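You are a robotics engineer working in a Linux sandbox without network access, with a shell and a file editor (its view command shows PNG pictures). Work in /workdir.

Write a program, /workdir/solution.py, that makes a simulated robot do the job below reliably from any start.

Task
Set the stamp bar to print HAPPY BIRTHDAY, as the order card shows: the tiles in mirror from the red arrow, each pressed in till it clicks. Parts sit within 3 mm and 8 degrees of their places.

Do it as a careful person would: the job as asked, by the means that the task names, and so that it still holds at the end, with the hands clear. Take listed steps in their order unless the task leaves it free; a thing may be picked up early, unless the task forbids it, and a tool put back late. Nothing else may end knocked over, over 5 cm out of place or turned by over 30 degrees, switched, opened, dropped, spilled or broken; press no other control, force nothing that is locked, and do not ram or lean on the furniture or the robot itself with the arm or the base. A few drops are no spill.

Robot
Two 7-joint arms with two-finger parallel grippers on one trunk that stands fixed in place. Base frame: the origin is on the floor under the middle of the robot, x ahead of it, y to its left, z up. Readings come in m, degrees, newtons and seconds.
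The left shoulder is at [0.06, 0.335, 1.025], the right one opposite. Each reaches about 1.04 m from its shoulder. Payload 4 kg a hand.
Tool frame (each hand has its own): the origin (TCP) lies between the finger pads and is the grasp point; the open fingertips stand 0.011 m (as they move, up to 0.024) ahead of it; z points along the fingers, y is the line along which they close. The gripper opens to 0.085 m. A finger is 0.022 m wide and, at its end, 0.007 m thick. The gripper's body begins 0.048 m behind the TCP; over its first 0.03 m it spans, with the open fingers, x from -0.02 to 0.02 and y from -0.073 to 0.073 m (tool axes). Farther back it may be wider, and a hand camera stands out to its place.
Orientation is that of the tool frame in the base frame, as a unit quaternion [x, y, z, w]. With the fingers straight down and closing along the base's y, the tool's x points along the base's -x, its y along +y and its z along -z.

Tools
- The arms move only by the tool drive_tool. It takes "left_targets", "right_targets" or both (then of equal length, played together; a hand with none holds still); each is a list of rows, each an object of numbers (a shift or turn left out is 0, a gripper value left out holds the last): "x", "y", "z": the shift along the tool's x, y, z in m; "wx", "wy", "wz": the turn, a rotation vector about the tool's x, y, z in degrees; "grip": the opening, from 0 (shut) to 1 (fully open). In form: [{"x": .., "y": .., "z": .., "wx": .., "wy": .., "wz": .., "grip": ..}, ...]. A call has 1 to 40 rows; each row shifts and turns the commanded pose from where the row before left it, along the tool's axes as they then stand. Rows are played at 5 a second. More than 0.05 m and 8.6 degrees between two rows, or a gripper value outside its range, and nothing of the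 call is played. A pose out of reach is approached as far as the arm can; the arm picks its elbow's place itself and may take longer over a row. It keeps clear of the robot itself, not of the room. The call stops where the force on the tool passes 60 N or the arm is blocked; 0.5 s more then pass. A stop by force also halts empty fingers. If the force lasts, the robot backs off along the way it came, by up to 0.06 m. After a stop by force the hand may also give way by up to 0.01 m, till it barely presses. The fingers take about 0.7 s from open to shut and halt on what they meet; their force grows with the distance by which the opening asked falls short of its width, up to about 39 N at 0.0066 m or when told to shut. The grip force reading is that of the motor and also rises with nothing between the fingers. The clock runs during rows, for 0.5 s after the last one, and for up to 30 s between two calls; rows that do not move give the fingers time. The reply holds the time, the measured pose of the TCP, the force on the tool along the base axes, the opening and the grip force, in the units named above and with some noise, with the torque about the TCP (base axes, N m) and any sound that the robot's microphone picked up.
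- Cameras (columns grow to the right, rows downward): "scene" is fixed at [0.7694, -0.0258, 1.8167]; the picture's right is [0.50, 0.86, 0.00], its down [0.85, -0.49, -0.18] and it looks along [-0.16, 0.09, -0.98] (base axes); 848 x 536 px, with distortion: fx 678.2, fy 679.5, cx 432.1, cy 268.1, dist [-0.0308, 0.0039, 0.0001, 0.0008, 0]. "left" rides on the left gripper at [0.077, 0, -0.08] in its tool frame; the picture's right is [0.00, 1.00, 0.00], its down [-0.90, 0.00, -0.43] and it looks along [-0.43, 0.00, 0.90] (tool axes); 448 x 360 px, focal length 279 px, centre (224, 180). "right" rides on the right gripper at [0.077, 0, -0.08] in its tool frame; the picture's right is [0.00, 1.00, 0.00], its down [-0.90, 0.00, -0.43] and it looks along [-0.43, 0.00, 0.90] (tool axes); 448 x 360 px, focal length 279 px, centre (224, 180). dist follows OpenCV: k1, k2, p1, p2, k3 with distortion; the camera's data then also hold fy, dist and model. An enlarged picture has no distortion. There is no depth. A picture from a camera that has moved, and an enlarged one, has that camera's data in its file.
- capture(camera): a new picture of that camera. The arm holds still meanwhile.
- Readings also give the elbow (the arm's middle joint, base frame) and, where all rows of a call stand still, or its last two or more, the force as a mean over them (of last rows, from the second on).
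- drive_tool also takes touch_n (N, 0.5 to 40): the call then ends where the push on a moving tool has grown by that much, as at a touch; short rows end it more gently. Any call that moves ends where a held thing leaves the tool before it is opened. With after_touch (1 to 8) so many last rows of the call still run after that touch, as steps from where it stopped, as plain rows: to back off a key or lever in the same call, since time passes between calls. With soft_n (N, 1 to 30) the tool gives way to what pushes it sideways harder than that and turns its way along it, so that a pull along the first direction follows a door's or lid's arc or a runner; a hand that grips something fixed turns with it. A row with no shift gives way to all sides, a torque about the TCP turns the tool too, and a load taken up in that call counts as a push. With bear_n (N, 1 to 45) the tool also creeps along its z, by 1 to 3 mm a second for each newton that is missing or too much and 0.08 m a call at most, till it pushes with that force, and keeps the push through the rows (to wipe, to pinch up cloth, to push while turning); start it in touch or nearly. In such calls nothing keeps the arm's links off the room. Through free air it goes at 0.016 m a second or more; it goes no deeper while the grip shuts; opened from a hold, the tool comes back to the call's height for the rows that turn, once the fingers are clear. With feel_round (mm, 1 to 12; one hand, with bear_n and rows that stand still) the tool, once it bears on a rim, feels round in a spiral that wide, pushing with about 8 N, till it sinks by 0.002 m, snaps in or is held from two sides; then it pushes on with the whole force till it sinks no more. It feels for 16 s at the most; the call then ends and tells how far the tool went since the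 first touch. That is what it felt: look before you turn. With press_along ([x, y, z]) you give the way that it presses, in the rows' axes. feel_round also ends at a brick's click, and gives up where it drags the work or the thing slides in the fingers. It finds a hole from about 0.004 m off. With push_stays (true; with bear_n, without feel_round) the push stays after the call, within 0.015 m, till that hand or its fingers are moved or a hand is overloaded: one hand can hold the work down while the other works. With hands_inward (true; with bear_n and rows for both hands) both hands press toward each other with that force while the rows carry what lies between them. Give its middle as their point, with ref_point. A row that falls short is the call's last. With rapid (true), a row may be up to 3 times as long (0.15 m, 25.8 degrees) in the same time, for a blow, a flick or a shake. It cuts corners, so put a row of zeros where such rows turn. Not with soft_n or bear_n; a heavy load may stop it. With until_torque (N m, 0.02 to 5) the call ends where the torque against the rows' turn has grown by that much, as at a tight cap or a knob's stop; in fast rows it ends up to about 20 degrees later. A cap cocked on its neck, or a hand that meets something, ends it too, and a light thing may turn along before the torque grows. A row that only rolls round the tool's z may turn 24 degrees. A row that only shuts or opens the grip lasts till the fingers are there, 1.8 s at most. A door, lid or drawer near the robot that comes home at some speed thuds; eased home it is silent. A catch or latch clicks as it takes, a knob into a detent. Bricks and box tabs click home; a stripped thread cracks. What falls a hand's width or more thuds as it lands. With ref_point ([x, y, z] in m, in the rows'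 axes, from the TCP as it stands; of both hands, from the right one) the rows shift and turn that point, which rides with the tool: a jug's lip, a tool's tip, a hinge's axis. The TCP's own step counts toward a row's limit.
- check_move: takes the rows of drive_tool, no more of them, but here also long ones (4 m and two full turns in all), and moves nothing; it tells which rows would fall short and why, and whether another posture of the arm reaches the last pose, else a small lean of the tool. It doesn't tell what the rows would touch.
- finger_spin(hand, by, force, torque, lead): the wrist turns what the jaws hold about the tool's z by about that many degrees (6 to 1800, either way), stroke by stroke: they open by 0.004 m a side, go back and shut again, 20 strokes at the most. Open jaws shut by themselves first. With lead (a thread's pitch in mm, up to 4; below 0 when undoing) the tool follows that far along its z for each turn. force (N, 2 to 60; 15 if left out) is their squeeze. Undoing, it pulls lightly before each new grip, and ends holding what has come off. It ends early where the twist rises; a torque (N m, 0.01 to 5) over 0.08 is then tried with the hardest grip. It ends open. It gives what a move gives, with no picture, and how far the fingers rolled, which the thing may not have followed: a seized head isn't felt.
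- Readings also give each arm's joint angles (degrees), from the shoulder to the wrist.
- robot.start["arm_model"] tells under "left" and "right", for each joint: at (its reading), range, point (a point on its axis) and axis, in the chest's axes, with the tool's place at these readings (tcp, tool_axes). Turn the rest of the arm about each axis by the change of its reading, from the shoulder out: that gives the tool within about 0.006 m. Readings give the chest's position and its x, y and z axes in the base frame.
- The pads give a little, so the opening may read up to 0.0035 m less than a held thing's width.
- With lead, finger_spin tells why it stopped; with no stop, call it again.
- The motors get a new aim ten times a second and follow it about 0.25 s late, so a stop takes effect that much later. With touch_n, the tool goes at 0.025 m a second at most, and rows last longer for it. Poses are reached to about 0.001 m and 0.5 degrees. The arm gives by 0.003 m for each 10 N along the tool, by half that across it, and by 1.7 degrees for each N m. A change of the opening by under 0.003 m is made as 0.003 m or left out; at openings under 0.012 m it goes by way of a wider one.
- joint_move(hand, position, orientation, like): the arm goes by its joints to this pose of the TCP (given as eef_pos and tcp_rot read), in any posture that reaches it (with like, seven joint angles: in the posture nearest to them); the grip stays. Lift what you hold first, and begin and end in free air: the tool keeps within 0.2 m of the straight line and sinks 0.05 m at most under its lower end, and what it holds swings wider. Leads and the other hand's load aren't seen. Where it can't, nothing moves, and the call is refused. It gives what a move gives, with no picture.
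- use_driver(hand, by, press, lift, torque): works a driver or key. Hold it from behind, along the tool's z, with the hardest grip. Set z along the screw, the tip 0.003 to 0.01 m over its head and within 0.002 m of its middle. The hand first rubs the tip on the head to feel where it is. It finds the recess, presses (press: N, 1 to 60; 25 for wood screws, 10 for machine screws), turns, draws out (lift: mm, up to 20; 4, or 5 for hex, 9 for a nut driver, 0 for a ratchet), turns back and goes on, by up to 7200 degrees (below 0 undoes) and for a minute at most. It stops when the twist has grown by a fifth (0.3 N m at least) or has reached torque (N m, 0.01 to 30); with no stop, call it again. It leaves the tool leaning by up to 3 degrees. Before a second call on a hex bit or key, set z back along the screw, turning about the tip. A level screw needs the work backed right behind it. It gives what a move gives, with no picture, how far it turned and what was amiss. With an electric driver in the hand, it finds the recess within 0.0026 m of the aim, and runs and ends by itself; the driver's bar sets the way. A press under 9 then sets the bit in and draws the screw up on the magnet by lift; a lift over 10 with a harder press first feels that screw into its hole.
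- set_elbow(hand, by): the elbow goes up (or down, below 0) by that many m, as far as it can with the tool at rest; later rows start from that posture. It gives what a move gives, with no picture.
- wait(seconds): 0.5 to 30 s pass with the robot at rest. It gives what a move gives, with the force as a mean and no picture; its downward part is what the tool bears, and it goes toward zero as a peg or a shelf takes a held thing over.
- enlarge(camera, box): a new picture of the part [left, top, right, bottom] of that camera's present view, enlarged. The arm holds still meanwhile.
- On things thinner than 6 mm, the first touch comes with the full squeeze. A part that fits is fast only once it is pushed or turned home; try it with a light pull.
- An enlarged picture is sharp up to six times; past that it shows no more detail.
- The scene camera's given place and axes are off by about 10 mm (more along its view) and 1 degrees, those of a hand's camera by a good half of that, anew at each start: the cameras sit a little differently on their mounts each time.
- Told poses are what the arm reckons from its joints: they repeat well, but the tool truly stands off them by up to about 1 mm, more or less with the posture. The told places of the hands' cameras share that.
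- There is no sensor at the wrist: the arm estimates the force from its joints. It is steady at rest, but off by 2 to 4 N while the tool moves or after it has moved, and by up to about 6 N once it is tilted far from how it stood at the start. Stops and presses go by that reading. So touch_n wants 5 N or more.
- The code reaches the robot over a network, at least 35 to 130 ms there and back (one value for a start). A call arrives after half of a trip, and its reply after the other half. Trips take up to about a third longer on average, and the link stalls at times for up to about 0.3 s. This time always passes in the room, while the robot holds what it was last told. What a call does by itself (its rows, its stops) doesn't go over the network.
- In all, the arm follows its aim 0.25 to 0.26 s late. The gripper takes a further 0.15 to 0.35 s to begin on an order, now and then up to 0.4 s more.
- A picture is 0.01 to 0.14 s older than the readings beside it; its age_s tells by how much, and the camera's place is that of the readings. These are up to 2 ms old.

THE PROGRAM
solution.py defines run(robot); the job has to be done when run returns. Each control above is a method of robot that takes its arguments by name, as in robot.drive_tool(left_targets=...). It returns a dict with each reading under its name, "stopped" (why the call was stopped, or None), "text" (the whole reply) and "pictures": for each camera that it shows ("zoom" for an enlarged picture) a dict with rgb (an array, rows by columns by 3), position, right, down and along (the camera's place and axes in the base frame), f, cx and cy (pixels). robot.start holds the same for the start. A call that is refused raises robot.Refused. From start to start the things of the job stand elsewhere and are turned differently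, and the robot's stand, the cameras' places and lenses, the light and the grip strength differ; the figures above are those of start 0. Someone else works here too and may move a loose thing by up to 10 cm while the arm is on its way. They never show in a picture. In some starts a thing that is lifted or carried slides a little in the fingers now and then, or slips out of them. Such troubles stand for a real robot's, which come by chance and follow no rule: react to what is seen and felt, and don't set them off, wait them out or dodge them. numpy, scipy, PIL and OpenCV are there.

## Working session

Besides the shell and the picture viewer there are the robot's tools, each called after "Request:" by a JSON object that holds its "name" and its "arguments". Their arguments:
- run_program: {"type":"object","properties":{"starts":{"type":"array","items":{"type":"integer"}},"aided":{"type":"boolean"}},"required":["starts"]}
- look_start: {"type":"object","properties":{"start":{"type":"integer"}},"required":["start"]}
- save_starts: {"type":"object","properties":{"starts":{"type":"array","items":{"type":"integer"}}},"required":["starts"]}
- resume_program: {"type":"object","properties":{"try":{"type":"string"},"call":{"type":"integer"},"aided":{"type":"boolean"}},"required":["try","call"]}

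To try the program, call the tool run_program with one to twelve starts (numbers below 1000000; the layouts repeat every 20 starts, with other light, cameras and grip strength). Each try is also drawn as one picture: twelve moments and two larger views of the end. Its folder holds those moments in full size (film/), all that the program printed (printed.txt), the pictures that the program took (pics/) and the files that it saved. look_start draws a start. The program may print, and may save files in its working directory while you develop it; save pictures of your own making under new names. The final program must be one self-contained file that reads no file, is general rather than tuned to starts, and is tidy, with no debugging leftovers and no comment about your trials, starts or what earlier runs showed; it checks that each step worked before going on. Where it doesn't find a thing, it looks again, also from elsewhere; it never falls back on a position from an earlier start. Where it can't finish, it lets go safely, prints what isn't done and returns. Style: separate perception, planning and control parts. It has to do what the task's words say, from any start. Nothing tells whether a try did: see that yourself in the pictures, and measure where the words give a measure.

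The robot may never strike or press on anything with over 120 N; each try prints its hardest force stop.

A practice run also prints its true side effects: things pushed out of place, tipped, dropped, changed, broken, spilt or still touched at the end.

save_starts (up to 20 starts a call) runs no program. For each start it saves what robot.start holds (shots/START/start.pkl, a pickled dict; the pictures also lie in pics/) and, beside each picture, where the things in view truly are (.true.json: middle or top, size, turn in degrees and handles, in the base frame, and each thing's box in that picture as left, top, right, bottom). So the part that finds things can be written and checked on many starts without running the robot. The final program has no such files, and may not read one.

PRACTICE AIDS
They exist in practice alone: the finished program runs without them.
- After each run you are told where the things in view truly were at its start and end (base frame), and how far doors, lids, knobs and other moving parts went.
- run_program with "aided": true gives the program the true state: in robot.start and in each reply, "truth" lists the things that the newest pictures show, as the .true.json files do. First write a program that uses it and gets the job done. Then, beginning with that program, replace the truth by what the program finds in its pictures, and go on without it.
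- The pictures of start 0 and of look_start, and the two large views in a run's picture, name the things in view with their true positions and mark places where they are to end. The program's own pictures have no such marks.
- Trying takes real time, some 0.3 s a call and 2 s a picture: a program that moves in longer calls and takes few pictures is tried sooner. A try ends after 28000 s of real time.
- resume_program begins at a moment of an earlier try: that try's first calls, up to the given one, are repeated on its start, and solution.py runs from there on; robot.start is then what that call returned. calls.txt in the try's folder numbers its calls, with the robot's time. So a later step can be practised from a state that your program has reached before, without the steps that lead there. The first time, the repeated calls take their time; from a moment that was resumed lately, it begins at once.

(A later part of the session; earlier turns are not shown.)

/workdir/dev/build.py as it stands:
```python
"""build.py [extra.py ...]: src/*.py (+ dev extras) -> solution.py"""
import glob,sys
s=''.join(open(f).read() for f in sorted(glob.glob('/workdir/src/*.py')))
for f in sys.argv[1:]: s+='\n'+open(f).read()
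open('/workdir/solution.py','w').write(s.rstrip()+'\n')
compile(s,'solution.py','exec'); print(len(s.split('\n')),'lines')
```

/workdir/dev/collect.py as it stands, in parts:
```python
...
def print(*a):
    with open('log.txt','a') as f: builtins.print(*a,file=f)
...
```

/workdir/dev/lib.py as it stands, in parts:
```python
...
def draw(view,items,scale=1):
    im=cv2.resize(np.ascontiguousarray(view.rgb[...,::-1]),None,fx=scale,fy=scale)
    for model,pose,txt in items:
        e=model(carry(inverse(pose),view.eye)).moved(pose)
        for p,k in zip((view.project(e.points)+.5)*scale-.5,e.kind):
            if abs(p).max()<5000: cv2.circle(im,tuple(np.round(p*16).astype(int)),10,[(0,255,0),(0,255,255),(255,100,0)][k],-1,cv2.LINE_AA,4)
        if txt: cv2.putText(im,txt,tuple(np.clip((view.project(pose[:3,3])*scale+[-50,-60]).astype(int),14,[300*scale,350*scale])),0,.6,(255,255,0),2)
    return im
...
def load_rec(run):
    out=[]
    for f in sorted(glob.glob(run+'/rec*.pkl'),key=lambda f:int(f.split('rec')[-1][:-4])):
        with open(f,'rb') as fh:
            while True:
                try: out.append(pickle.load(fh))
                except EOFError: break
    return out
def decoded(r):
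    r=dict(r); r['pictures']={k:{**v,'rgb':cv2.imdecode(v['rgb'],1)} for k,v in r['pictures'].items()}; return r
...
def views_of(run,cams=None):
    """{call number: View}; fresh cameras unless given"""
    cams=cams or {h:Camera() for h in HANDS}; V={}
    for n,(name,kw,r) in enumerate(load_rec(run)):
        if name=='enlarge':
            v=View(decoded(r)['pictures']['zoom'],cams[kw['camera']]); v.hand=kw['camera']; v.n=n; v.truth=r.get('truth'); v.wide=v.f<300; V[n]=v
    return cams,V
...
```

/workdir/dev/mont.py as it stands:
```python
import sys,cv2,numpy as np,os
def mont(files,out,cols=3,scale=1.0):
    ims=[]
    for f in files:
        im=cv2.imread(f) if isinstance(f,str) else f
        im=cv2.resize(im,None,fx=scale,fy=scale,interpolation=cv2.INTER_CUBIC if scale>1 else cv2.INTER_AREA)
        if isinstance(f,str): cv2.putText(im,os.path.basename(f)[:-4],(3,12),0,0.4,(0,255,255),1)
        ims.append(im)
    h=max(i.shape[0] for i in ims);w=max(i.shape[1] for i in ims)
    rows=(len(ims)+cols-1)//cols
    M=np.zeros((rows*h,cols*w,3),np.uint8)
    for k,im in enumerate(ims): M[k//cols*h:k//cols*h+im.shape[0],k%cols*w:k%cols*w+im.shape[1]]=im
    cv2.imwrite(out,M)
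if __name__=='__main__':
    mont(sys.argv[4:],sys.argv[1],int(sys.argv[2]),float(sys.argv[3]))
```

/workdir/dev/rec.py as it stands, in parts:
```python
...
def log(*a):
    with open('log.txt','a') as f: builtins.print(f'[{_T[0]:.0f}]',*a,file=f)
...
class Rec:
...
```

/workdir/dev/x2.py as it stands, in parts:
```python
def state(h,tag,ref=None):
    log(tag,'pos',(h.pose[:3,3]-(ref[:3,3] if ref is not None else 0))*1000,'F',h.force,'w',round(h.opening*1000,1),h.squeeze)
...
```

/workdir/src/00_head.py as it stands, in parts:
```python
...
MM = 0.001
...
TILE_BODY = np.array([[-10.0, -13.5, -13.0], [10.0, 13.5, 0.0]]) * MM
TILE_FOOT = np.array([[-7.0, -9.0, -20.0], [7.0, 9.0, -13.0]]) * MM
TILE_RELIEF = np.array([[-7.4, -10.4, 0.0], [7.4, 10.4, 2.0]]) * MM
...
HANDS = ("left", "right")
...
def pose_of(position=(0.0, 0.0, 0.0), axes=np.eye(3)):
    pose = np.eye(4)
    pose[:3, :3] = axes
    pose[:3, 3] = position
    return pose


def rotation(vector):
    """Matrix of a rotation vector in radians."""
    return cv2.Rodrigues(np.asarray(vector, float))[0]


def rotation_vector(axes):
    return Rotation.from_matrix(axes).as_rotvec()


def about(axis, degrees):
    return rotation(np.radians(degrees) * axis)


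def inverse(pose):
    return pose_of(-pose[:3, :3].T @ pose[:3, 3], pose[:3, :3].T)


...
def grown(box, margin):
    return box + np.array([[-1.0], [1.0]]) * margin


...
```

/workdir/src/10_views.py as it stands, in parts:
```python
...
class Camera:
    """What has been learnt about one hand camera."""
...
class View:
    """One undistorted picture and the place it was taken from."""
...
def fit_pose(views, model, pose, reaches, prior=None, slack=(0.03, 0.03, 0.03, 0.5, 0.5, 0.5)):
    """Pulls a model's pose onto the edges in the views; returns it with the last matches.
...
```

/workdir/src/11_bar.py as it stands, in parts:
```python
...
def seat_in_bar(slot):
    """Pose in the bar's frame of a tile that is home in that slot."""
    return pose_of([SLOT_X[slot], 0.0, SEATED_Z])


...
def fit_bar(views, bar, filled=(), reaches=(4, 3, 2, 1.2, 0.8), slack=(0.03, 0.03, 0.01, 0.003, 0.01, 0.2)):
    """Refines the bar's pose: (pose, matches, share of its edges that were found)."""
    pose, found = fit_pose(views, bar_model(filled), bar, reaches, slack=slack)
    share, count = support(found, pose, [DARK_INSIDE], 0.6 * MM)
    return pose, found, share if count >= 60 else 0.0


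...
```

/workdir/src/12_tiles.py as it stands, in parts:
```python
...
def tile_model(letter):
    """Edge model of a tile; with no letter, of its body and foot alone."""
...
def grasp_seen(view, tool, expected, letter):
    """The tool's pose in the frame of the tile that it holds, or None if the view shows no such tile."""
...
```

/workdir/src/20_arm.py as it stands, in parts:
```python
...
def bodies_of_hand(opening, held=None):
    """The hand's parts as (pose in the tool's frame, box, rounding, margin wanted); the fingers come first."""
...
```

```bash
cd /workdir; cut -c1-330 runs/007_start0/log.txt
```

```text
[69]   # 69 {'touch_n': 6.0} ["stopped in row 1 (left hand): the force on the tool changed by as much as was asked; the commanded pose now lies on the row's line, as far along as the tool got"]
[90]   # 85 {'touch_n': 6.0} ["stopped in row 1 (right hand): the force on the tool changed by as much as was asked; the commanded pose now lies on the row's line, as far along as the tool got"]
[129] real 341.286269903183 cpu 35.937368024 bar [0.6505 0.0799 0.7801] 0.7605627048474858 D:1.15[0.737 0.365 0.776]t1 I:1.18[0.729 0.246 0.774]t1 B:1.18[0.73  0.478 0.776]t1 A:1.17[0.588 0.166 0.775]t0 H:1.17[0.597 0.122 0.777]t9 E:1.09[0.602 0.364 0.775]t9 A:1.17[0.563 0.524 0.77 ]t1 L:1.18[0.542 0.313 0.778]t1 H:1.18[0.493 0.
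[129] [0.     0.0045 0.0013] [ 0.2487  0.3515 -0.1811]
[129] [0.0031 0.0035 0.0059] [-0.5327 -0.0938  0.182 ]
[129] SLOT 0 call 173 -1.0 0.7375344623043147 0 cpu 0.4733273109999985
[136] seen H 1.1542939483044834 [0.4936 0.2835 0.7706] 1.37943910288158
[136] plan tile in tool [ 1.1287  0.     14.5987] [ -0. -10.  -0.]
[141] held tile in tool [ 0.4824  0.7035 14.2171] [ -0.132  -10.0856  -0.1586]
[141] lifted pos [489.5 276.4 830.6] F [-0.2  0.7  0.5] w 26.9 38.8
[146] seen tile in tool [-0.2887  1.1345 13.2082] [ -0.1064 -10.1873  -0.2357]
[146] bar [-0.3729 -0.4997 -0.0596] 0.9952886505667866 80
[147] over pos [-0.9504  0.9321 11.6696] F [-0.1  1.  -1.2] w 26.9 38.7
[147] seen2 tile in tool [-0.105   1.2659 12.9785] [ -0.1557 -10.3859  -0.2775]
[147] over pos [-0.3525  0.0538 11.1089] F [-0.1  1.  -1.2] w 26.9 38.7
[147] call 189
[148] step0 pos [-0.9504  1.1321 11.1696] F [ 0.3  0.  -0.6] w 26.9 39.1
[148] step1 pos [-0.6504  1.1321  9.6696] F [ 0.5 -0.1  0. ] w 26.9 38.4
[149] step2 pos [-0.9504  0.9321  8.7696] F [ 0.7  1.  -0.3] w 26.9 38.5
[150] step3 pos [-0.9504  1.2321  7.6696] F [0.9 1.2 0.4] w 26.9 38.7
[151] step4 pos [-0.8504  1.0321  6.7696] F [1.1 0.9 0.2] w 26.9 38.6
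[151] step5 pos [-0.6504  1.0321  5.7696] F [ 0.3 -0.1  0.6] w 26.9 38.9
[152] step6 pos [-0.4504  0.7321  5.4696] F [ 0.4 -0.6  1.4] w 26.9 38.7
[153] step7 pos [-0.4504  0.5321  5.0696] F [ 0.2 -1.1  2.6] w 26.9 38.5
[154] step8 pos [-0.4504  0.5321  5.0696] F [-1.2 -2.3  5.1] w 26.9 38.5
[154] step9 pos [-0.4504  0.5321  5.0696] F [-1.9 -2.6  6.4] w 26.9 38.5
[155] step10 pos [-0.4504  0.5321  5.0696] F [-2.2 -2.9  7.8] w 26.9 38.8
[156] step11 pos [-0.4504  0.5321  5.0696] F [-2.9 -3.1  9.2] w 26.9 38.5
[157] step12 pos [-0.4504  0.6321  5.0696] F [-3.4 -3.2 10.7] w 26.9 38.8
[157] step13 pos [-0.4504  0.6321  5.0696] F [-3.9 -3.6 12. ] w 26.9 38.9
[158] step14 pos [-0.4504  0.6321  4.9696] F [-4.5 -3.7 13.1] w 26.9 38.7
[159] step15 pos [-0.4504  0.6321  4.9696] F [-5.  -3.9 14.4] w 26.9 39.3
[160] step16 pos [-0.4504  0.6321  4.9696] F [-5.4 -4.3 16. ] w 26.9 38.8
[160] step17 pos [-0.4504  0.6321  4.9696] F [-6.  -4.6 17.5] w 26.9 38.7
[161] step18 pos [-0.4504  0.5321  4.9696] F [-5.4 -5.2 18.4] w 26.9 38.8
[162] step19 pos [-0.4504  0.5321  4.9696] F [-5.9 -5.3 19.9] w 26.9 38.5
[163] step20 pos [-0.4504  0.5321  4.9696] F [-6.5 -5.8 21.3] w 26.9 38.7
[163] step21 pos [-0.4504  0.5321  4.9696] F [-7.1 -5.8 22.5] w 26.9 39.0
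[164] step22 pos [-0.4504  0.5321  4.9696] F [-7.4 -6.3 24.1] w 26.9 38.4
[165] step23 pos [-0.4504  0.5321  4.9696] F [-7.9 -6.6 25.5] w 26.9 39.0
[166] step24 pos [-0.4504  0.5321  4.8696] F [-8.6 -6.8 26.6] w 26.9 38.7
[166] step25 pos [-0.4504  0.5321  4.8696] F [-9.  -6.9 28. ] w 26.9 38.5
[167] step26 pos [-0.4504  0.6321  4.8696] F [-9.5 -7.2 29.4] w 26.9 38.9
[168] unload pos [-0.4504  0.5321  4.8696] F [-5.5 -5.2 18.5] w 26.9 38.7
[168] seen3 tile in tool [ 0.0109  1.2609 12.812 ] [ -0.1435 -10.4443  -0.2326]
[168] in bar [0.4375 0.2166 5.5037]
[170] open pos [-0.4504  0.6321  4.8696] F [ 0.4  0.7 -0.2] w 35.7 0.0
[171] after [-0.039   0.1161  2.1887] 3.600791156131438
[171] SLOT 1 call 221 1.0 0.7503046187669282 1 cpu 0.04318629699999832
[179] seen A 1.0160161899096567 [0.562  0.5237 0.7701] 0.8177160126424186
[179] plan tile in tool [-2.5  0.  14.5] [ 0.  0. -0.]
[184] held tile in tool [-2.6565 -0.0404 15.0281] [ 0.2057 -0.0956 -0.0196]
[184] lifted pos [563.6 523.3 831. ] F [ 0.5 -1.5 -0.4] w 27.3 39.1
[187] seen tile in tool [-2.9109  0.1584 13.5241] [ 0.1648 -0.4608  0.014 ]
[187] bar [ 0.4859  0.1103 -0.0489] 0.9967687941670726 135
[188] over pos [ 0.3494  0.2819 13.9481] F [-0.2 -2.   3. ] w 26.9 38.5
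[188] seen2 tile in tool [-2.8688  0.2033 13.5479] [ 0.1008 -0.2258  0.1153]
[188] over pos [ 0.4268 -0.6774 13.1796] F [-0.2 -2.   3. ] w 26.9 38.5
[188] call 239
[190]   # 240 {'touch_n': 6.0} ['heard: snap', "stopped in row 1 (left hand): the force on the tool changed by as much as was asked; the commanded pose now lies on the row's line, as far along as the tool got"]
[190] touch pos [-1.0506  0.5819  2.2481] F [-1.2 -1.9 -2.8] w 26.9 38.9
[191] still pos [-0.6506  0.6819  2.9481] F [-0.7 -2.5 -4.7] w 26.9 39.1
[192] push pos [-0.0506  0.2819  0.4481] F [-11.7   5.9  26. ] w 26.9 38.7
[194] still pos [0.0494 0.2819 0.4481] F [-11.5   5.8  25.7] w 26.9 38.9
[194] unload pos [0.0494 0.2819 0.4481] F [-7.6  3.1 15.2] w 26.9 38.4
[194] seen3 tile in tool [-2.3487  0.136  12.7623] [0.1602 0.0997 0.0696]
[194] in bar [-1.2974  0.7508  1.0687]
[196] open pos [ 0.4494  0.2819 -0.0519] F [-2.9 -1.4  2.4] w 35.7 0.1
[197] after [ 0.0037  0.0317 -0.2087] 4.102754391577188
[197] SLOT 2 call 248 -1.0 0.34235946336425405 2 cpu 0.13308477999999724
[206] seen P 1.0875711805001371 [ 0.5262 -0.3257  0.7714] 2.083715326029356
[206] plan tile in tool [ 2.5  0.  14.5] [-0.  0.  0.]
[211] held tile in tool [ 2.5257 -0.6843 14.1182] [0.0841 0.0317 0.0999]
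[211] lifted pos [ 522.4 -326.5  831.8] F [ 1.4  0.2 -1. ] w 26.9 38.2
[215] seen tile in tool [ 3.1715  0.0024 11.7361] [0.0196 1.0212 0.0671]
[215] bar [-0.2973  0.1466 -0.4809] 0.9145908001777612 121
[217] over pos [-0.7189  1.3297 13.1099] F [-0.3 -0.6 -1.1] w 26.9 39.3
[217] seen2 tile in tool [ 2.794   0.6376 12.0217] [-0.0692 -2.0932  0.1582]
[217] over pos [ 0.0811  0.5066 12.9316] F [-0.3 -0.6 -1.1] w 26.9 39.3
[217] call 266
[218]   # 267 {'touch_n': 6.0} ["stopped in row 1 (right hand): the force on the tool changed by as much as was asked; the commanded pose now lies on the row's line, as far along as the tool got"]
[218] touch pos [-0.5189  1.1297  9.3099] F [-1.3  0.1  0.5] w 26.9 38.2
[220] bear pos [-0.6189  0.7297  7.7099] F [-19.1 -11.4  43.5] w 26.9 38.7
[222] still pos [-0.2189  0.5297  7.0099] F [-18.9 -11.2  42.1] w 26.9 38.7
[222] seen3 tile in tool [ 2.8813  0.3131 10.1371] [-0.0298 -4.4191  0.1099]
[222] in bar [-0.2751  0.436   8.2725]
[224] open pos [1.1811 0.5297 6.5099] F [-1.3  0.6 -0.8] w 35.7 0.0
[224] Traceback (most recent call last):
  File "solution.py", line 1902, in run
    h.grip(g.opening); state(h,'open',tool); h.move(backed(h.pose,READY))
                                             ~~~~~~^^^^^^^^^^^^^^^^^^^^^^
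  File "solution.py", line 1566, in move
    self.go([pose for a, b in zip([self.pose, *goals], goals) for pose in leg(a, b)], opening, **options)
    ~~~~~~~^^^^^^^^^^^^^^^^^^^^^^^^^^^^^^^^^^^^^^^^^^^^^^^^^^^^^^^^^^^^^^^^^^^^^^^^^^^^^^^^^^^^^^^^^^^^^^
  File "solution.py", line 1562, in go
    raise Trouble(f"the {self.name} hand did not arrive ({reply['stopped'] or 'out of reach'})")
<run_path>.Trouble: the right hand did not arrive (out of reach)

[224] real 572.6862246990204 cpu 38.562105594
```

```bash
cd /workdir; cat > dev/t.py <<'E'
exec(open('/workdir/dev/lib.py').read())
R=load_rec('runs/007_start0')
last=R[0][2]
def P(r,h): return pose_of(r[h+'_eef_pos'],Rotation.from_quat(r[h+'_tcp_rot']).as_matrix())
for h in HANDS:
    v=View(decoded(last)['pictures'][h],Camera()); L=inverse(P(last,h))@v.told; print(h,L[:3,3]*1000,np.degrees(rotation_vector(L[:3,:3])))
for n,(name,kw,r) in enumerate(R):
    if name=='drive_tool': last=r
    if name=='enlarge' and n>170:
        h=kw['camera']; v=View(decoded(r)['pictures']['zoom'],Camera()); L=inverse(P(last,h))@v.told
        print(n,h,R[n-1][0],L[:3,3]*1000,np.degrees(rotation_vector(L[:3,:3])),r.get('t'),last['t'])
print({k:(v if k not in('pictures','truth') else '') for k,v in R[189][2].items()}, {k:v for k,v in R[189][2]['pictures']['zoom'].items() if k!='rgb'})
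print(R[190][2]['text'][:900])
E
python dev/t.py
```

```text
left [ 76.5002  -0.047  -79.8   ] [-20.0162 -20.0661  88.4563]
right [ 76.3   0.3 -80.7] [-20.0171 -20.0918  88.3973]
171 right enlarge [ 77.6843  -0.2528 -80.5283] [-19.8967 -19.9739  88.4015] None 127.0
172 right enlarge [ 77.6843  -0.2528 -80.5283] [-19.8945 -19.9762  88.4021] None 127.0
176 right drive_tool [ 77.3161   0.2838 -80.9801] [-19.9969 -19.8788  88.4499] None 134.2
179 right drive_tool [ 77.0095   0.3008 -80.4057] [-20.0129 -19.8824  88.4614] None 135.6
186 right drive_tool [ 76.7327  -0.3946 -80.8125] [-19.7889 -20.0252  88.302 ] None 145.8
187 right enlarge [ 76.6812  -0.393  -80.517 ] [-19.7587 -20.0136  88.3006] None 145.8
189 right drive_tool [ 77.0414  -0.2508 -80.0246] [-19.9946 -20.0896  88.4335] None 146.8
218 right drive_tool [ 76.8904  -0.4141 -80.8929] [-19.9154 -20.032   88.4549] None 167.8
221 right drive_tool [ 76.8797  -0.4441 -80.8642] [-19.9786 -20.0534  88.3379] None 170.9
226 left drive_tool [ 77.0481   0.45   -79.9502] [-19.8976 -19.8638  88.4169] None 177.5
229 left drive_tool [ 77.2893   0.9283 -79.5995] [-19.9845 -19.8845  88.3482] None 178.6
236 left drive_tool [ 76.6097   0.6387 -79.8353] [-20.0974 -20.0029  88.3762] None 187.4
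237 left enlarge [ 76.5063   0.6373 -79.5365] [-20.1    -20.0831  88.4139] None 187.4
239 left drive_tool [ 75.2017  -0.1344 -79.3573] [-19.91   -19.8018  88.4912] None 188.4
245 left drive_tool [ 76.9765   0.6407 -79.5962] [-20.0578 -20.0929  88.4528] None 194.4
248 left drive_tool [ 76.5988   0.3433 -79.999 ] [-20.1631 -19.9758  88.4464] None 197.0
253 right drive_tool [ 77.6892  -0.1017 -80.7803] [-20.0351 -19.9934  88.3742] None 204.6
256 right drive_tool [ 77.3151   0.2639 -80.7304] [-19.9298 -20.018   88.4652] None 205.9
263 right drive_tool [ 76.875  -0.127 -80.396] [-19.8373 -20.1337  88.36  ] None 215.2
264 right enlarge [ 77.2799  -0.225  -80.1019] [-19.8412 -20.1101  88.3646] None 215.2
266 right drive_tool [ 76.9933  -0.315  -80.6635] [-19.8308 -20.1301  88.3612] None 216.9
270 right drive_tool [ 76.7634  -0.5527 -80.4913] [-19.8672 -20.1028  88.3256] None 221.5
{'stopped': None, 'text': '2.59 times; it has an f, cx and cy of its own', '2.59 times; it has an f, cx and cy of its own': '', 'truth': '', 'pictures': ''} {'position': array([ 0.6501, -0.1199,  0.9088]), 'right': array([-1.    ,  0.0084,  0.0012]), 'down': array([0.0085, 0.9621, 0.2725]), 'along': array([ 0.0011,  0.2726, -0.9621]), 'f': 724.6, 'cx': 235.3, 'cy': 50.9, 'age_s': 0.041}
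t: 147.6
left_eef_pos: [0.3303, 0.48, 1.1001]
left_tcp_rot: [1.0, -0.003, -0.002, 0.002]
left_wrist_force: [-0.6, -1.4, -0.1]
left_moment: [0.18, -0.02, 0.05]
left_grip_width: 0.0851
left_grip_force: 0.1
left_joint angles: [-40.1, 0.0, -10.7, 96.6, -0.1, 83.6, 29.7]
left_elbow: [0.0559, 0.334, 1.4461]
right_eef_pos: [0.6501, -0.0573, 0.8164]
right_tcp_rot: [-0.702, 0.707, -0.059, -0.059]
right_wrist_force: [0.3, 0.0, -0.6]
right_moment: [-0.03, 0.17, 0.03]
right_grip_width: 0.0269
right_grip_force: 39.1
right_joint angles: [26.5, 63.2, -6.7, 44.6, 14.6, 77.8, -123.9]
right_elbow: [0.398, -0.168, 1.2152]
right joints allow a turn about the tool's z of: [60.0, -310.0]
chest position: [-0.0, 0.0001, 1.0248]
chest axes: [[1.0, 0.0, 0.0], [0.0, 1.0, 0.0], [0.0, 0.0, 1.0]]
```

```bash
cd /workdir; cat dev/mont.py; cat > dev/t.py <<'E'
exec(open('/workdir/dev/lib.py').read())
cams,V=views_of('runs/007_start0')
ims=[np.ascontiguousarray(V[n].rgb[...,::-1]) for n in (186,187,189,218,221,239,245,248,264,266,270)]
ims.append(ims[0]*0)
cv2.imwrite('dev/m.png',np.vstack([np.hstack(ims[i:i+4]) for i in (0,4,8)]))
E
python dev/t.py
```

```text
import sys,cv2,numpy as np,os
def mont(files,out,cols=3,scale=1.0):
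    ims=[]
    for f in files:
        im=cv2.imread(f) if isinstance(f,str) else f
        im=cv2.resize(im,None,fx=scale,fy=scale,interpolation=cv2.INTER_CUBIC if scale>1 else cv2.INTER_AREA)
        if isinstance(f,str): cv2.putText(im,os.path.basename(f)[:-4],(3,12),0,0.4,(0,255,255),1)
        ims.append(im)
    h=max(i.shape[0] for i in ims);w=max(i.shape[1] for i in ims)
    rows=(len(ims)+cols-1)//cols
    M=np.zeros((rows*h,cols*w,3),np.uint8)
    for k,im in enumerate(ims): M[k//cols*h:k//cols*h+im.shape[0],k%cols*w:k%cols*w+im.shape[1]]=im
    cv2.imwrite(out,M)
if __name__=='__main__':
    mont(sys.argv[4:],sys.argv[1],int(sys.argv[2]),float(sys.argv[3]))
```

View /workdir/dev/m.png

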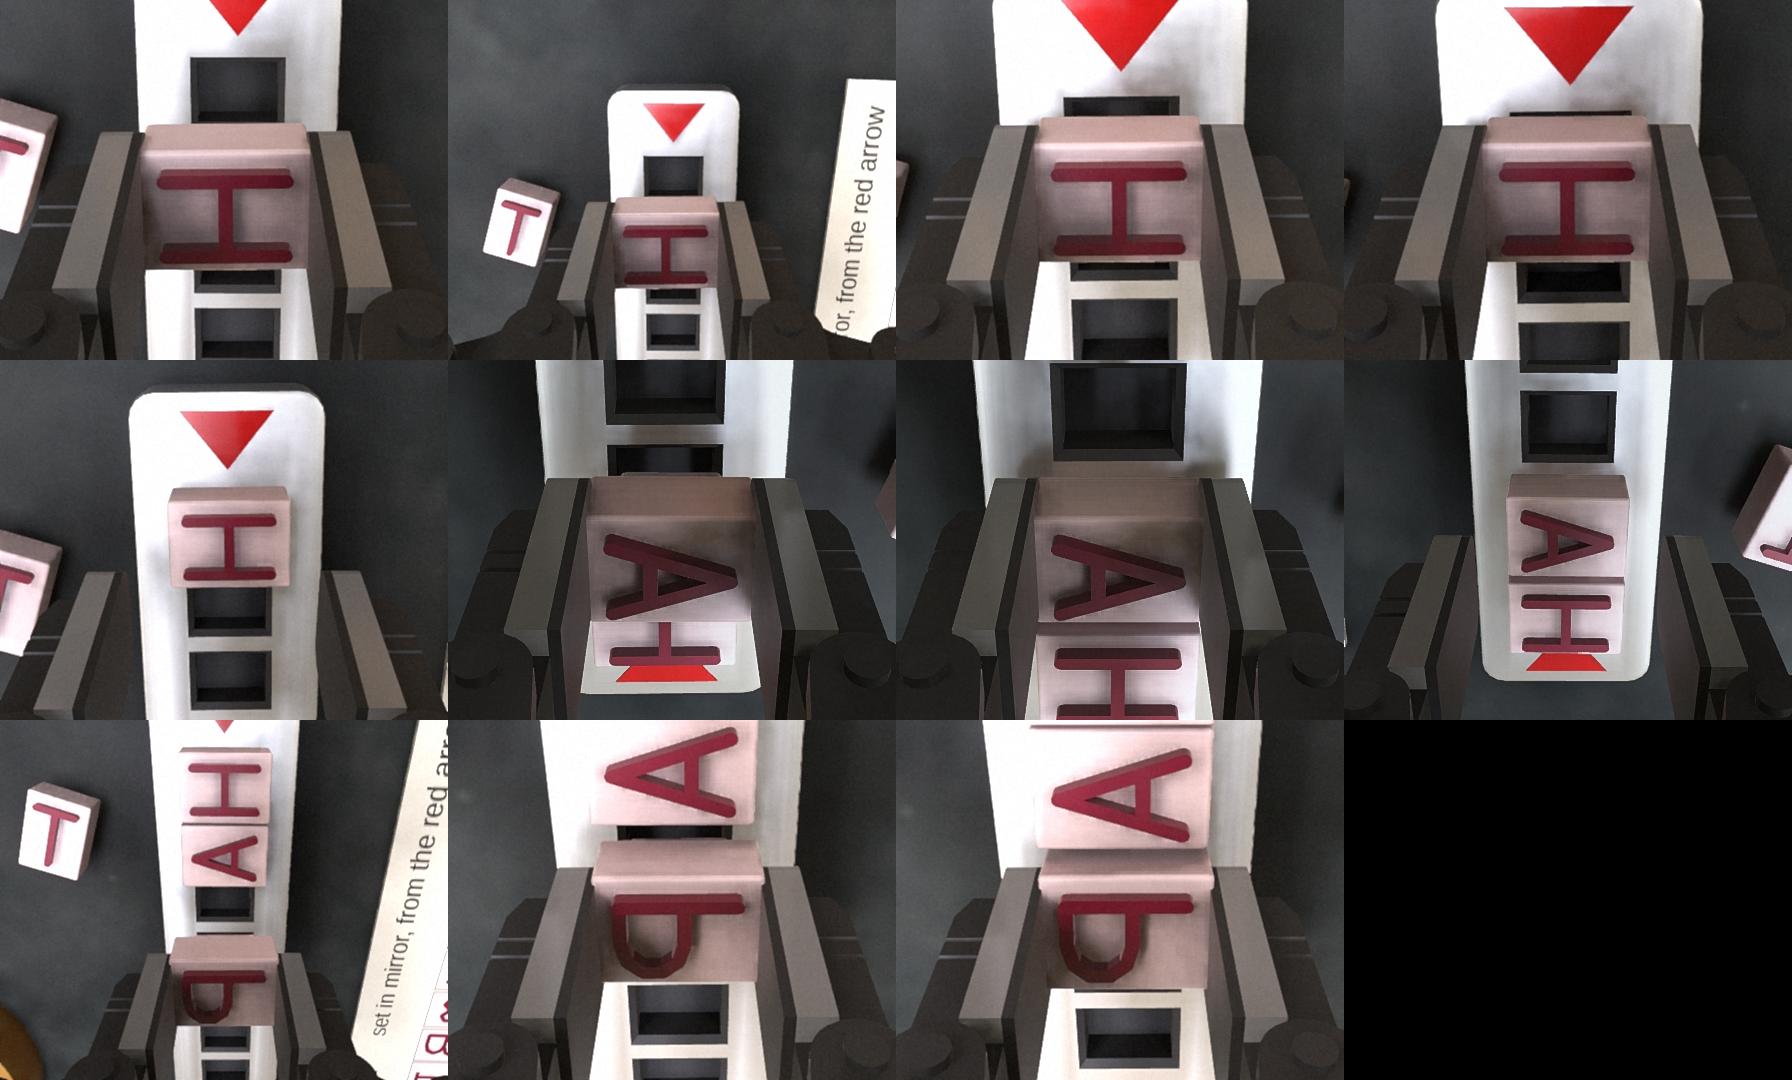

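```bash
cd /workdir; sed -n 185,192p runs/007_start0/calls.txt | cut -c1-200; cat > dev/x3.py <<'E'
def run(robot):
    robot=Rec(robot); r=robot.start
    def P(r): return pose_of(r['right_eef_pos'],Rotation.from_quat(r['right_tcp_rot']).as_matrix())
    p0=P(r); ref=p0[:3,3]-np.array([-0.9504,0.9321,11.6696])*MM; cmd=[p0[:3,3].copy()]; R=p0[:3,:3]
    def to(pts,**kw):
        rows=[]
        for p in pts:
            t=ref+np.array(p)*MM; d=R.T@(t-cmd[0]); cmd[0]=t; rows.append(dict(x=float(d[0]),y=float(d[1]),z=float(d[2])))
        r=robot.drive_tool(right_targets=rows,**kw); return (P(r)[:3,3]-ref)*1000,np.array(r['right_wrist_force'])
    for axis in (0,1):
        for o in np.arange(-2.5,2.6,.5):
            c=np.array([-.45,.5]); c[axis]+=o
            a,f0=to([[*c,10]]*2)
            b,f=to([[*c,z] for z in (8,6,4.5,3,3)])
            s=f'axis {axis} o {o:.1f} above {a.round(1)} down {b.round(1)} F {(f-f0).round(1)}'
            if b[2]>4.2:
                b,f=to([[c[0]+1.2*np.cos(t),c[1]+1.2*np.sin(t),3] for t in np.arange(8)*np.pi/3]+[[*c,3]])
                s+=f' wig {b.round(1)} F {(f-f0).round(1)}'
            log(s); to([[*c,10]])
    log(robot.enlarge(camera='right',box=[124.,100.,324.,260.])['text'])
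E
python dev/build.py dev/rec.py dev/x3.py
```

```text
185 145.8 s drive_tool
186 145.9 s enlarge
187 145.9 s enlarge
188 146.8 s drive_tool
189 146.9 s enlarge
190 147.6 s drive_tool
191 148.4 s drive_tool
192 149.1 s drive_tool
1873 lines
```

Request:
{"name": "resume_program", "arguments": {"try": "runs/007_start0", "call": 188, "aided": true}}

```text
start 0: the program ran to its end; ended at 267 s after 87 calls; force stops 0; side effects: ms glyph is still touched; picture: runs/008_start0/film.png
truly, at the start (base frame, m): stamp bar middle [0.65, 0.08, 0.769], turned -90.0 degrees; stamp tile middle [0.596, 0.119, 0.773], turned 65.0 degrees; stamp tile middle [0.562, 0.525, 0.771], turned -175.0 degrees; stamp tile middle [0.68, -0.307, 0.771], turned 17.0 degrees; stamp tile middle [0.526, -0.325, 0.771], turned 17.0 degrees; stamp tile middle [0.72, -0.189, 0.771], turned 149.0 degrees; stamp tile middle [0.804, -0.148, 0.771], turned 66.0 degrees; stamp tile middle [0.732, 0.479, 0.771], turned 69.0 degrees; stamp tile middle [0.73, 0.245, 0.771], turned -132.0 degrees; stamp tile middle [0.486, -0.089, 0.771], turned 100.0 degrees; stamp tile middle [0.708, -0.041, 0.771], turned 162.0 degrees; stamp tile middle [0.492, 0.284, 0.771], turned -114.0 degrees; stamp tile middle [0.587, 0.165, 0.773], turned -115.0 degrees; stamp tile middle [0.487, -0.239, 0.771], turned -45.0 degrees; stamp tile middle [0.6, -0.257, 0.777], turned -90.0 degrees; letter holder middle [0.6, -0.205, 0.765], turned -90.0 degrees
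truly, at the end (base frame, m): stamp bar middle [0.651, 0.081, 0.769], turned -90.0 degrees; stamp tile middle [0.596, 0.119, 0.773], turned 65.0 degrees; stamp tile middle [0.562, 0.525, 0.771], turned -175.0 degrees; stamp tile middle [0.68, -0.307, 0.771], turned 17.0 degrees; stamp tile middle [0.526, -0.325, 0.771], turned 17.0 degrees; stamp tile middle [0.72, -0.189, 0.771], turned 149.0 degrees; stamp tile middle [0.804, -0.148, 0.771], turned 66.0 degrees; stamp tile middle [0.732, 0.479, 0.771], turned 69.0 degrees; stamp tile middle [0.73, 0.245, 0.771], turned -132.0 degrees; stamp tile middle [0.486, -0.089, 0.771], turned 100.0 degrees; stamp tile middle [0.708, -0.041, 0.771], turned 162.0 degrees; stamp tile middle [0.651, -0.057, 0.791], turned 90.0 degrees; stamp tile middle [0.587, 0.165, 0.773], turned -115.0 degrees; stamp tile middle [0.487, -0.239, 0.771], turned -45.0 degrees; stamp tile middle [0.658, -0.153, 0.777], turned -90.0 degrees; clear tape roll middle [0.81, -0.05, 0.772], turned 110.0 degrees
truly, parts that move: spray bottle trigger turns from 0 (shut) to 20 (open) degrees: -0 at the start, -0 to -0 on the way, -0 at the end; turntable plate turns from 0 (shut) to 360 (open) degrees: -0 at the start, -0 to -0 on the way, -0 at the end
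```

```bash
cd /workdir; cut -c1-230 runs/008_start0/log.txt
```

```text
[152] axis 0 o -2.5 above [-2.5  1.  11.1] down [-2.2  0.4  5.3] F [ 0.3 -1.4  4.7] wig [-2.6  0.1  3.3] F [ 2.  -1.5  0.9]
[157] axis 0 o -2.0 above [-2.2  0.  10.1] down [-2.   0.4  5.5] F [ 0.4 -0.9  4.3] wig [-2.4 -0.1  3.1] F [-0.1 -2.1  0.5]
[163] axis 0 o -1.5 above [-2.6  0.3 10.1] down [-2.3  0.9  5. ] F [-0.4  0.7  2.4] wig [-1.7  0.1  3.2] F [-0.1  0.   0.4]
[168] axis 0 o -1.0 above [-1.7 -0.2 10.4] down [-1.1  0.3  5. ] F [-0.7  1.3  4.7] wig [-1.1  0.1  3.1] F [ 0.5 -0.1  0.2]
[174] axis 0 o -0.5 above [-1.2  0.2  9.8] down [-0.9  0.6  5.2] F [-1.1 -0.8  2.9] wig [-0.8  0.2  3.2] F [ 0.5 -0.7 -0.7]
[180] axis 0 o 0.0 above [-0.6  0.1 10.2] down [-0.2  0.6  5.3] F [-2.6 -0.9  3.2] wig [-0.2  0.2  2.7] F [-1.7 -0.9 -0.2]
[185] axis 0 o 0.5 above [-0.3  0.4  9.7] down [0.4 0.5 5.2] F [-2.  -0.3  3.4] wig [0.  0.4 2.2] F [-2.3 -1.1  0.1]
[191] axis 0 o 1.0 above [0.1 0.4 9.8] down [0.4 1.  5.1] F [-1.4 -0.1  3.6] wig [0.6 0.3 2.4] F [-0.8 -0.7 -0.1]
[196] axis 0 o 1.5 above [0.5 0.1 9.6] down [1.  0.8 5. ] F [-1.5 -0.9  2.3] wig [1.5 0.3 3.3] F [-1.   1.7  0.4]
[200] axis 0 o 2.0 above [ 1.1 -0.2  9.4] down [1.6 0.5 2.3] F [-1.3 -1.   0.8]
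[205] axis 0 o 2.5 above [ 2.3 -0.3  9.5] down [ 2.3 -0.1  5.6] F [-1.8  0.3  5.4] wig [ 2.8 -0.1  2.2] F [-1.2  1.4 -0.3]
[211] axis 1 o -2.5 above [ 0.2 -2.2  9.4] down [ 0.5 -2.   6.6] F [1.2 0.2 5.6] wig [ 1.2 -1.2  5.9] F [2.9 1.1 2.8]
[216] axis 1 o -2.0 above [-0.3 -1.7  8.9] down [ 0.5 -1.4  6.2] F [0.4 0.5 5.6] wig [ 1.  -1.   5.7] F [-0.3  1.   4. ]
[222] axis 1 o -1.5 above [-0.8 -1.5  9.7] down [ 0.8 -0.9  5.6] F [ 1.  -0.7  4.2] wig [ 0.1 -0.2  2.2] F [ 0.8 -0.5  1.6]
[228] axis 1 o -1.0 above [-0.2 -1.   8.9] down [-0.2 -1.   4.8] F [-1.1 -0.1  5.4] wig [ 0.  -0.5  1.9] F [-0.2  0.4  1.1]
[231] axis 1 o -0.5 above [ 0.  -0.7  8.7] down [-0.5 -0.3  2.2] F [-0.4  0.8 -0.4]
[236] axis 1 o 0.0 above [-0.1  0.4  9.1] down [0.1 0.2 4.8] F [-1.3 -1.   3.9] wig [-0.2 -0.2  1.8] F [-1.3 -4.   0.7]
[242] axis 1 o 0.5 above [-0.2  0.1  9. ] down [0.2 0.5 5.3] F [ 1.1 -0.9  4.3] wig [-0.4 -0.2  1.8] F [ 0.8 -2.8  0.9]
[248] axis 1 o 1.0 above [-0.2  1.8  9.9] down [-0.1  1.2  5.4] F [ 0.3 -1.7  5.7] wig [-0.2  0.1  2.3] F [-1.  -3.   0.5]
[255] axis 1 o 1.5 above [0.4 1.7 9.3] down [0.2 1.5 5.2] F [ 0.2 -0.6  6.3] wig [0.  1.3 5. ] F [-0.4 -0.9  5. ]
[261] axis 1 o 2.0 above [-0.4  2.7  8.2] down [0.  1.1 4.9] F [-1.6 -1.1  4.9] wig [-0.1  1.   4.8] F [-1.6 -1.4  5.6]
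[266] axis 1 o 2.5 above [-0.7  2.6  9.1] down [0.4 1.7 5.6] F [-1.6 -1.9  6.1] wig [0.1 1.4 5.2] F [-2.4 -2.7  6.8]
[267] 2.24 times; it has an f, cx and cy of its own
```

```bash
cd /workdir; cat > dev/t.py <<'E'
exec(open('/workdir/dev/lib.py').read())
st=pickle.load(open('runs/007_start0/state.pkl','rb'))
cams,V=views_of('runs/007_start0')
for h,c in zip(HANDS,st['cams']): cams[h].mount,cams[h].cast=c
R=load_rec('runs/007_start0')
lens=pose_of([.077,0,-.08],rotation(np.radians([-20.016,-20.07,88.43])))
bar=st['bar']; ims=[]
for n,letter,slot,filled,g0 in ((186,'H',0,[],(0,13,-10)),(187,'H',0,[],(0,13,-10)),(189,'H',0,[],(0,13,-10)),(218,'H',0,[],(0,13,-10)),(236,'A',1,[0],(-2.5,13.5,0)),(237,'A',1,[0],(-2.5,13.5,0)),(239,'A',1,[0],(-2.5,13.5,0)),(245,'A',1,[0],(-2.5,13.5,0)),(263,'P',2,[0,1],(2.5,13,0)),(264,'P',2,[0,1],(2.5,13,0)),(266,'P',2,[0,1],(2.5,13,0)),(270,'P',2,[0,1],(2.5,13,0))):
    v=V[n]; tool=v.told@inverse(lens)
    v.blockers=[(tool,grown(box,r)) for _,box,r,_ in bodies_of_hand(.028)[:4]]
    ax=about(Y,g0[2])@about(X,180)
    if (tool[:3,:3]@ax)[:,0]@bar[:3,0]<0: ax=ax@about(Z,180)
    exp=inverse(pose_of([g0[0]*MM,0,g0[1]*MM],ax))
    s=grasp_seen(v,tool,exp,letter); t=tool@inverse(s)
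    p=inverse(s)
    ims.append(draw(v,[(tile_model(letter),t,'')],1.3))
    _,f=fit_pose([v],tile_model(letter),t,(.8,)); 
    v.blockers+=[(t,grown(b,MM)) for b in (TILE_BODY,TILE_FOOT,TILE_RELIEF)]
    b,fb,sh=fit_bar([v],bar,filled,(3,2,1.2,.8),(3*MM,3*MM,.3*MM,.003,.003,.005))
    print(n,letter,'in tool',p[:3,3]*1000,np.degrees(rotation_vector(p[:3,:3]@ax.T)).round(1),'bleed',round(f[0].bleed/f[0].pixel,2),'bar',((b[:3,3]-bar[:3,3])*1000).round(2),round(sh,2),len(fb[0].points),'in seat',((inverse(b@seat_in_bar(slot))@t)[:3,3]*1000).round(2))
cv2.imwrite('dev/m.png',np.vstack([np.hstack([ims[k] for k in r]) for r in ((0,3,4),(7,8,11))]))
E
python dev/t.py
```

```text
186 H in tool [ 0.1291  0.5416 14.3342] [ 0.   0.1 -0.1] bleed -0.07 bar [-0.48 -0.73 -0.04] 1.0 67 in seat [-1.19  1.7  41.72]
187 H in tool [ 0.9323  0.2409 13.3419] [-0.  -0.4  0. ] bleed 0.03 bar [-0.37 -0.5  -0.06] 1.0 80 in seat [-0.3   1.98 42.51]
189 H in tool [ 1.3083  0.119  12.8851] [-0.  -1.2  0. ] bleed 0.07 bar [-1.03 -1.15 -0.07] 0.0 51 in seat [-0.13  0.9  12.37]
218 H in tool [ 1.0714  0.1674 13.0988] [-0.  -0.6 -0. ] bleed -0.01 bar [-0.53 -0.99 -0.01] 0.0 36 in seat [0.2  1.08 5.97]
236 A in tool [-2.1161  0.1728 12.9604] [-0.  -0.8  0. ] bleed -0.33 bar [ 0.47 -0.66  0.02] 0.0 53 in seat [-0.   -0.12 39.77]
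237 A in tool [-2.3544  0.2211 13.3355] [-0.1 -0.6  0.1] bleed -0.19 bar [ 0.09 -0.38 -0.06] 1.0 135 in seat [ 0.64  0.05 39.36]
239 A in tool [-2.0801  0.0762 13.0116] [-0.  -0.5  0.1] bleed -0.24 bar [-0.2  -0.82  0.01] 0.0 52 in seat [-0.16  0.87 13.29]
245 A in tool [-1.8933  0.082  12.5697] [ 0.   0.5 -0. ] bleed -0.17 bar [0.75 0.3  0.03] 0.85 62 in seat [-0.55  0.14  0.81]
263 P in tool [ 2.2801  0.6438 14.5784] [-0.  -1.4  0.1] bleed -0.15 bar [-0.18 -0.58 -0.23] 0.99 80 in seat [-0.61 -0.48 41.94]
264 P in tool [ 2.3957  0.6949 14.657 ] [0.  0.9 0. ] bleed 0.11 bar [-0.18 -0.32 -0.48] 0.9 121 in seat [ 0.21 -0.32 41.76]
266 P in tool [ 2.6362  0.6894 13.8694] [-0.  -2.   0.1] bleed 0.09 bar [-0.37 -0.6  -0.18] 0.94 68 in seat [-2.2  -0.82 11.17]
270 P in tool [ 3.2574  0.7772 12.5222] [-0.1 -9.9  0.1] bleed 0.03 bar [-0.12 -0.39 -0.14] 0.94 64 in seat [-0.82 -0.45  6.22]
```

View /workdir/dev/m.png

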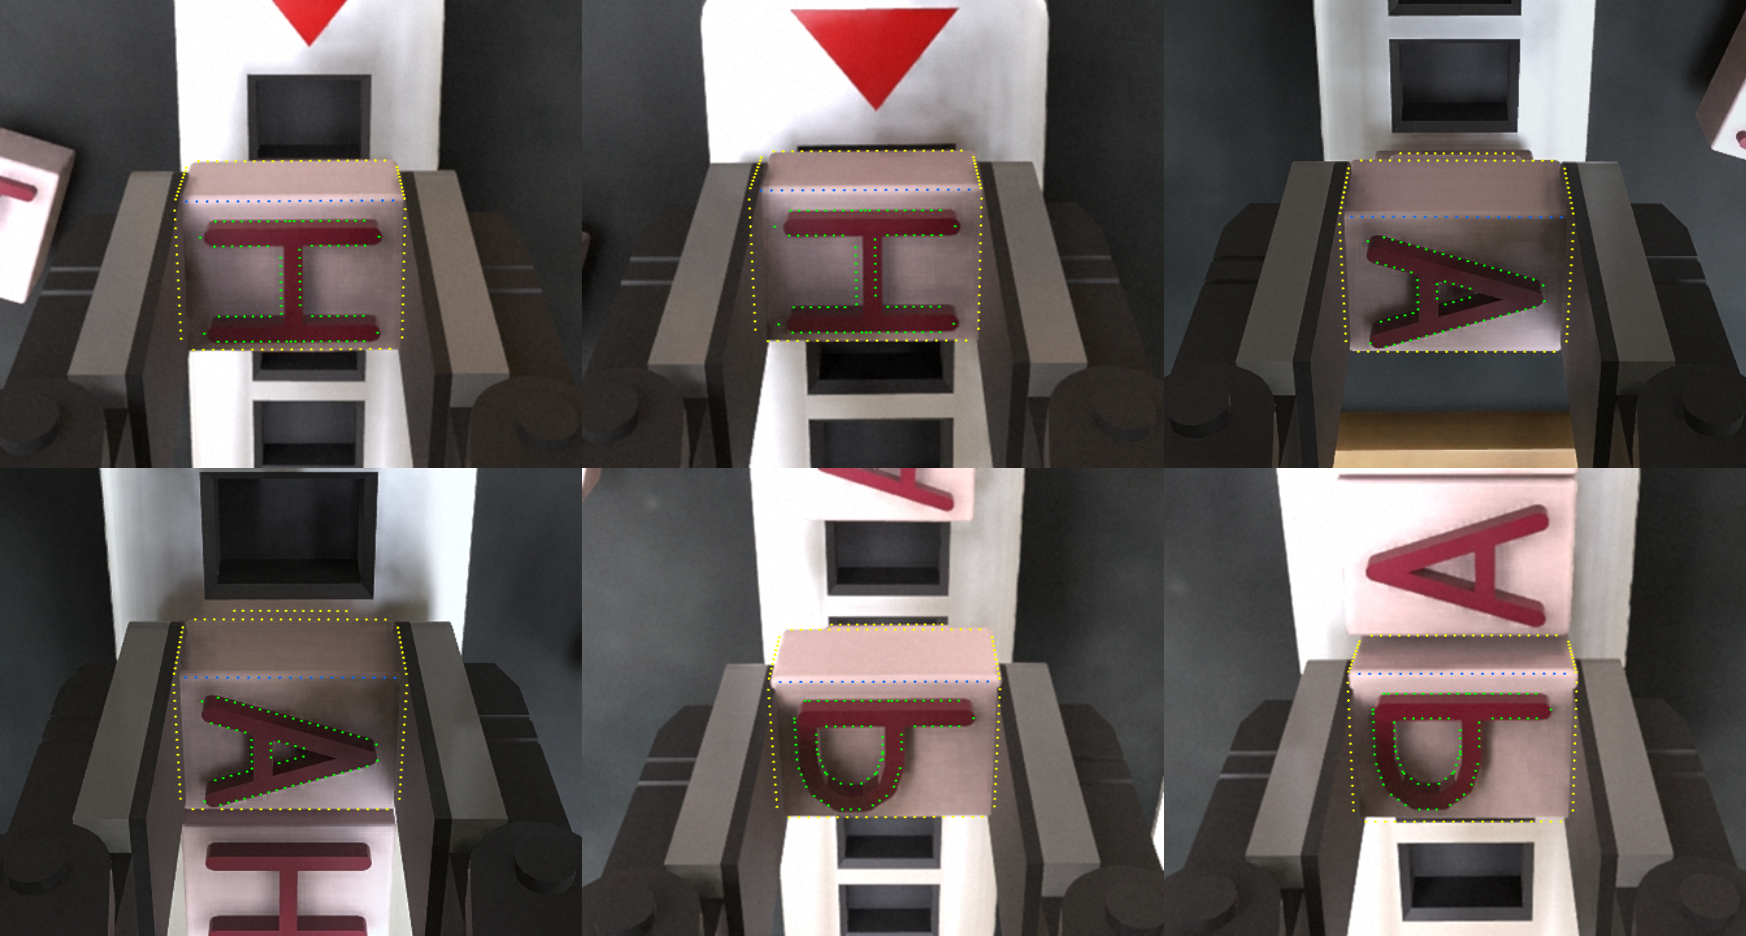

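```bash
cd /workdir; cat > dev/x3.py <<'E'
def run(robot):
    robot=Rec(robot); r=robot.start
    def P(r): return pose_of(r['right_eef_pos'],Rotation.from_quat(r['right_tcp_rot']).as_matrix())
    p0=P(r); ref=p0[:3,3]-np.array([-0.9504,0.9321,11.6696])*MM; cmd=[p0[:3,3].copy()]; R=p0[:3,:3]
    def to(pts,**kw):
        rows=[]
        for p in pts:
            t=ref+np.array(p)*MM; d=R.T@(t-cmd[0]); cmd[0]=t; rows.append(dict(x=float(d[0]),y=float(d[1]),z=float(d[2])))
        r=robot.drive_tool(right_targets=rows,**kw); return (P(r)[:3,3]-ref)*1000,np.array(r['right_wrist_force'])
    centre=np.array([-.45,-.1])
    for o in [(0,2),(0,-2),(0,3),(0,-3),(2,2),(-2,-2),(-2,2),(2,-2),(0,0)]:
        c=centre+o
        a,f0=to([[*c,10]]*2)
        b,f=to([[*c,z] for z in (8,6,4.5,3,2.5)])
        s=f'o {o} down {b.round(1)} F {(f-f0).round(1)}'
        for rad in (1.3,2.4,3.5):
            if b[2]<4: break
            b,f=to([[c[0]+.7*rad*np.cos(t),c[1]+rad*np.sin(t),2.5] for t in np.arange(10)*np.pi/4]+[[*c,2.5]])
            s+=f' | {rad} {b.round(1)} F {(f-f0).round(1)}'
        log(s)
        if b[2]<4: centre=b[:2]
        to([[*b[:2],10]])
    down=[float(v) for v in R.T@-Z]
    for o in [(0,1.5),(0,-2.5),(1.5,2.5)]:
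        c=centre+o
        a,f0=to([[*c,8]]*2)
        r=robot.drive_tool(right_targets=[{}]*3,bear_n=8.,feel_round=3.,press_along=down); b=(P(r)[:3,3]-ref)*1000
        log('feel',o,b.round(1),r['right_wrist_force']); cmd[0]=P(r)[:3,3]
        if b[2]<4: centre=b[:2]
        log(*to([[*b[:2],10]]))
    c=centre
    to([[*c,z] for z in (8,6,4.5,3,2.5)]+[[c[0]+1.3*np.cos(t),c[1]+1.3*np.sin(t),2.5] for t in np.arange(10)*np.pi/4]+[[*c,2.5]])
    for z in np.arange(1,-22,-1.5): log(z,*to([[*c,z]]))
    log(robot.drive_tool(right_targets=[{'grip':.42}])['text'][-520:])
    log(*to([[*c,z]]))
E
python dev/build.py dev/rec.py dev/x3.py
```

```text
1888 lines
```

Request:
{"name": "resume_program", "arguments": {"try": "runs/007_start0", "call": 188}}

```text
start 0: the program ran to its end; ended at 306 s after 77 calls; force stops 0; side effects: none; picture: runs/009_start0/film.png
truly, at the start (base frame, m): stamp bar middle [0.65, 0.08, 0.769], turned -90.0 degrees; stamp tile middle [0.596, 0.119, 0.773], turned 65.0 degrees; stamp tile middle [0.562, 0.525, 0.771], turned -175.0 degrees; stamp tile middle [0.68, -0.307, 0.771], turned 17.0 degrees; stamp tile middle [0.526, -0.325, 0.771], turned 17.0 degrees; stamp tile middle [0.72, -0.189, 0.771], turned 149.0 degrees; stamp tile middle [0.804, -0.148, 0.771], turned 66.0 degrees; stamp tile middle [0.732, 0.479, 0.771], turned 69.0 degrees; stamp tile middle [0.73, 0.245, 0.771], turned -132.0 degrees; stamp tile middle [0.486, -0.089, 0.771], turned 100.0 degrees; stamp tile middle [0.708, -0.041, 0.771], turned 162.0 degrees; stamp tile middle [0.492, 0.284, 0.771], turned -114.0 degrees; stamp tile middle [0.587, 0.165, 0.773], turned -115.0 degrees; stamp tile middle [0.487, -0.239, 0.771], turned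 -45.0 degrees; stamp tile middle [0.6, -0.257, 0.777], turned -90.0 degrees; letter holder middle [0.6, -0.205, 0.765], turned -90.0 degrees
truly, at the end (base frame, m): stamp bar middle [0.65, 0.077, 0.769], turned -90.0 degrees; stamp tile middle [0.596, 0.119, 0.773], turned 65.0 degrees; stamp tile middle [0.562, 0.525, 0.771], turned -175.0 degrees; stamp tile middle [0.68, -0.307, 0.771], turned 17.0 degrees; stamp tile middle [0.526, -0.325, 0.771], turned 17.0 degrees; stamp tile middle [0.72, -0.189, 0.771], turned 149.0 degrees; stamp tile middle [0.804, -0.148, 0.771], turned 66.0 degrees; stamp tile middle [0.732, 0.479, 0.771], turned 69.0 degrees; stamp tile middle [0.73, 0.245, 0.771], turned -132.0 degrees; stamp tile middle [0.708, -0.041, 0.771], turned 162.0 degrees; stamp tile middle [0.651, -0.064, 0.785], turned 90.0 degrees; stamp tile middle [0.587, 0.165, 0.773], turned -115.0 degrees; stamp tile middle [0.487, -0.239, 0.771], turned -45.0 degrees; stamp tile middle [0.658, -0.153, 0.777], turned -90.0 degrees; letter holder middle [0.6, -0.205, 0.765], turned -90.0 degrees; clear tape roll middle [0.81, -0.05, 0.772], turned 110.0 degrees
```

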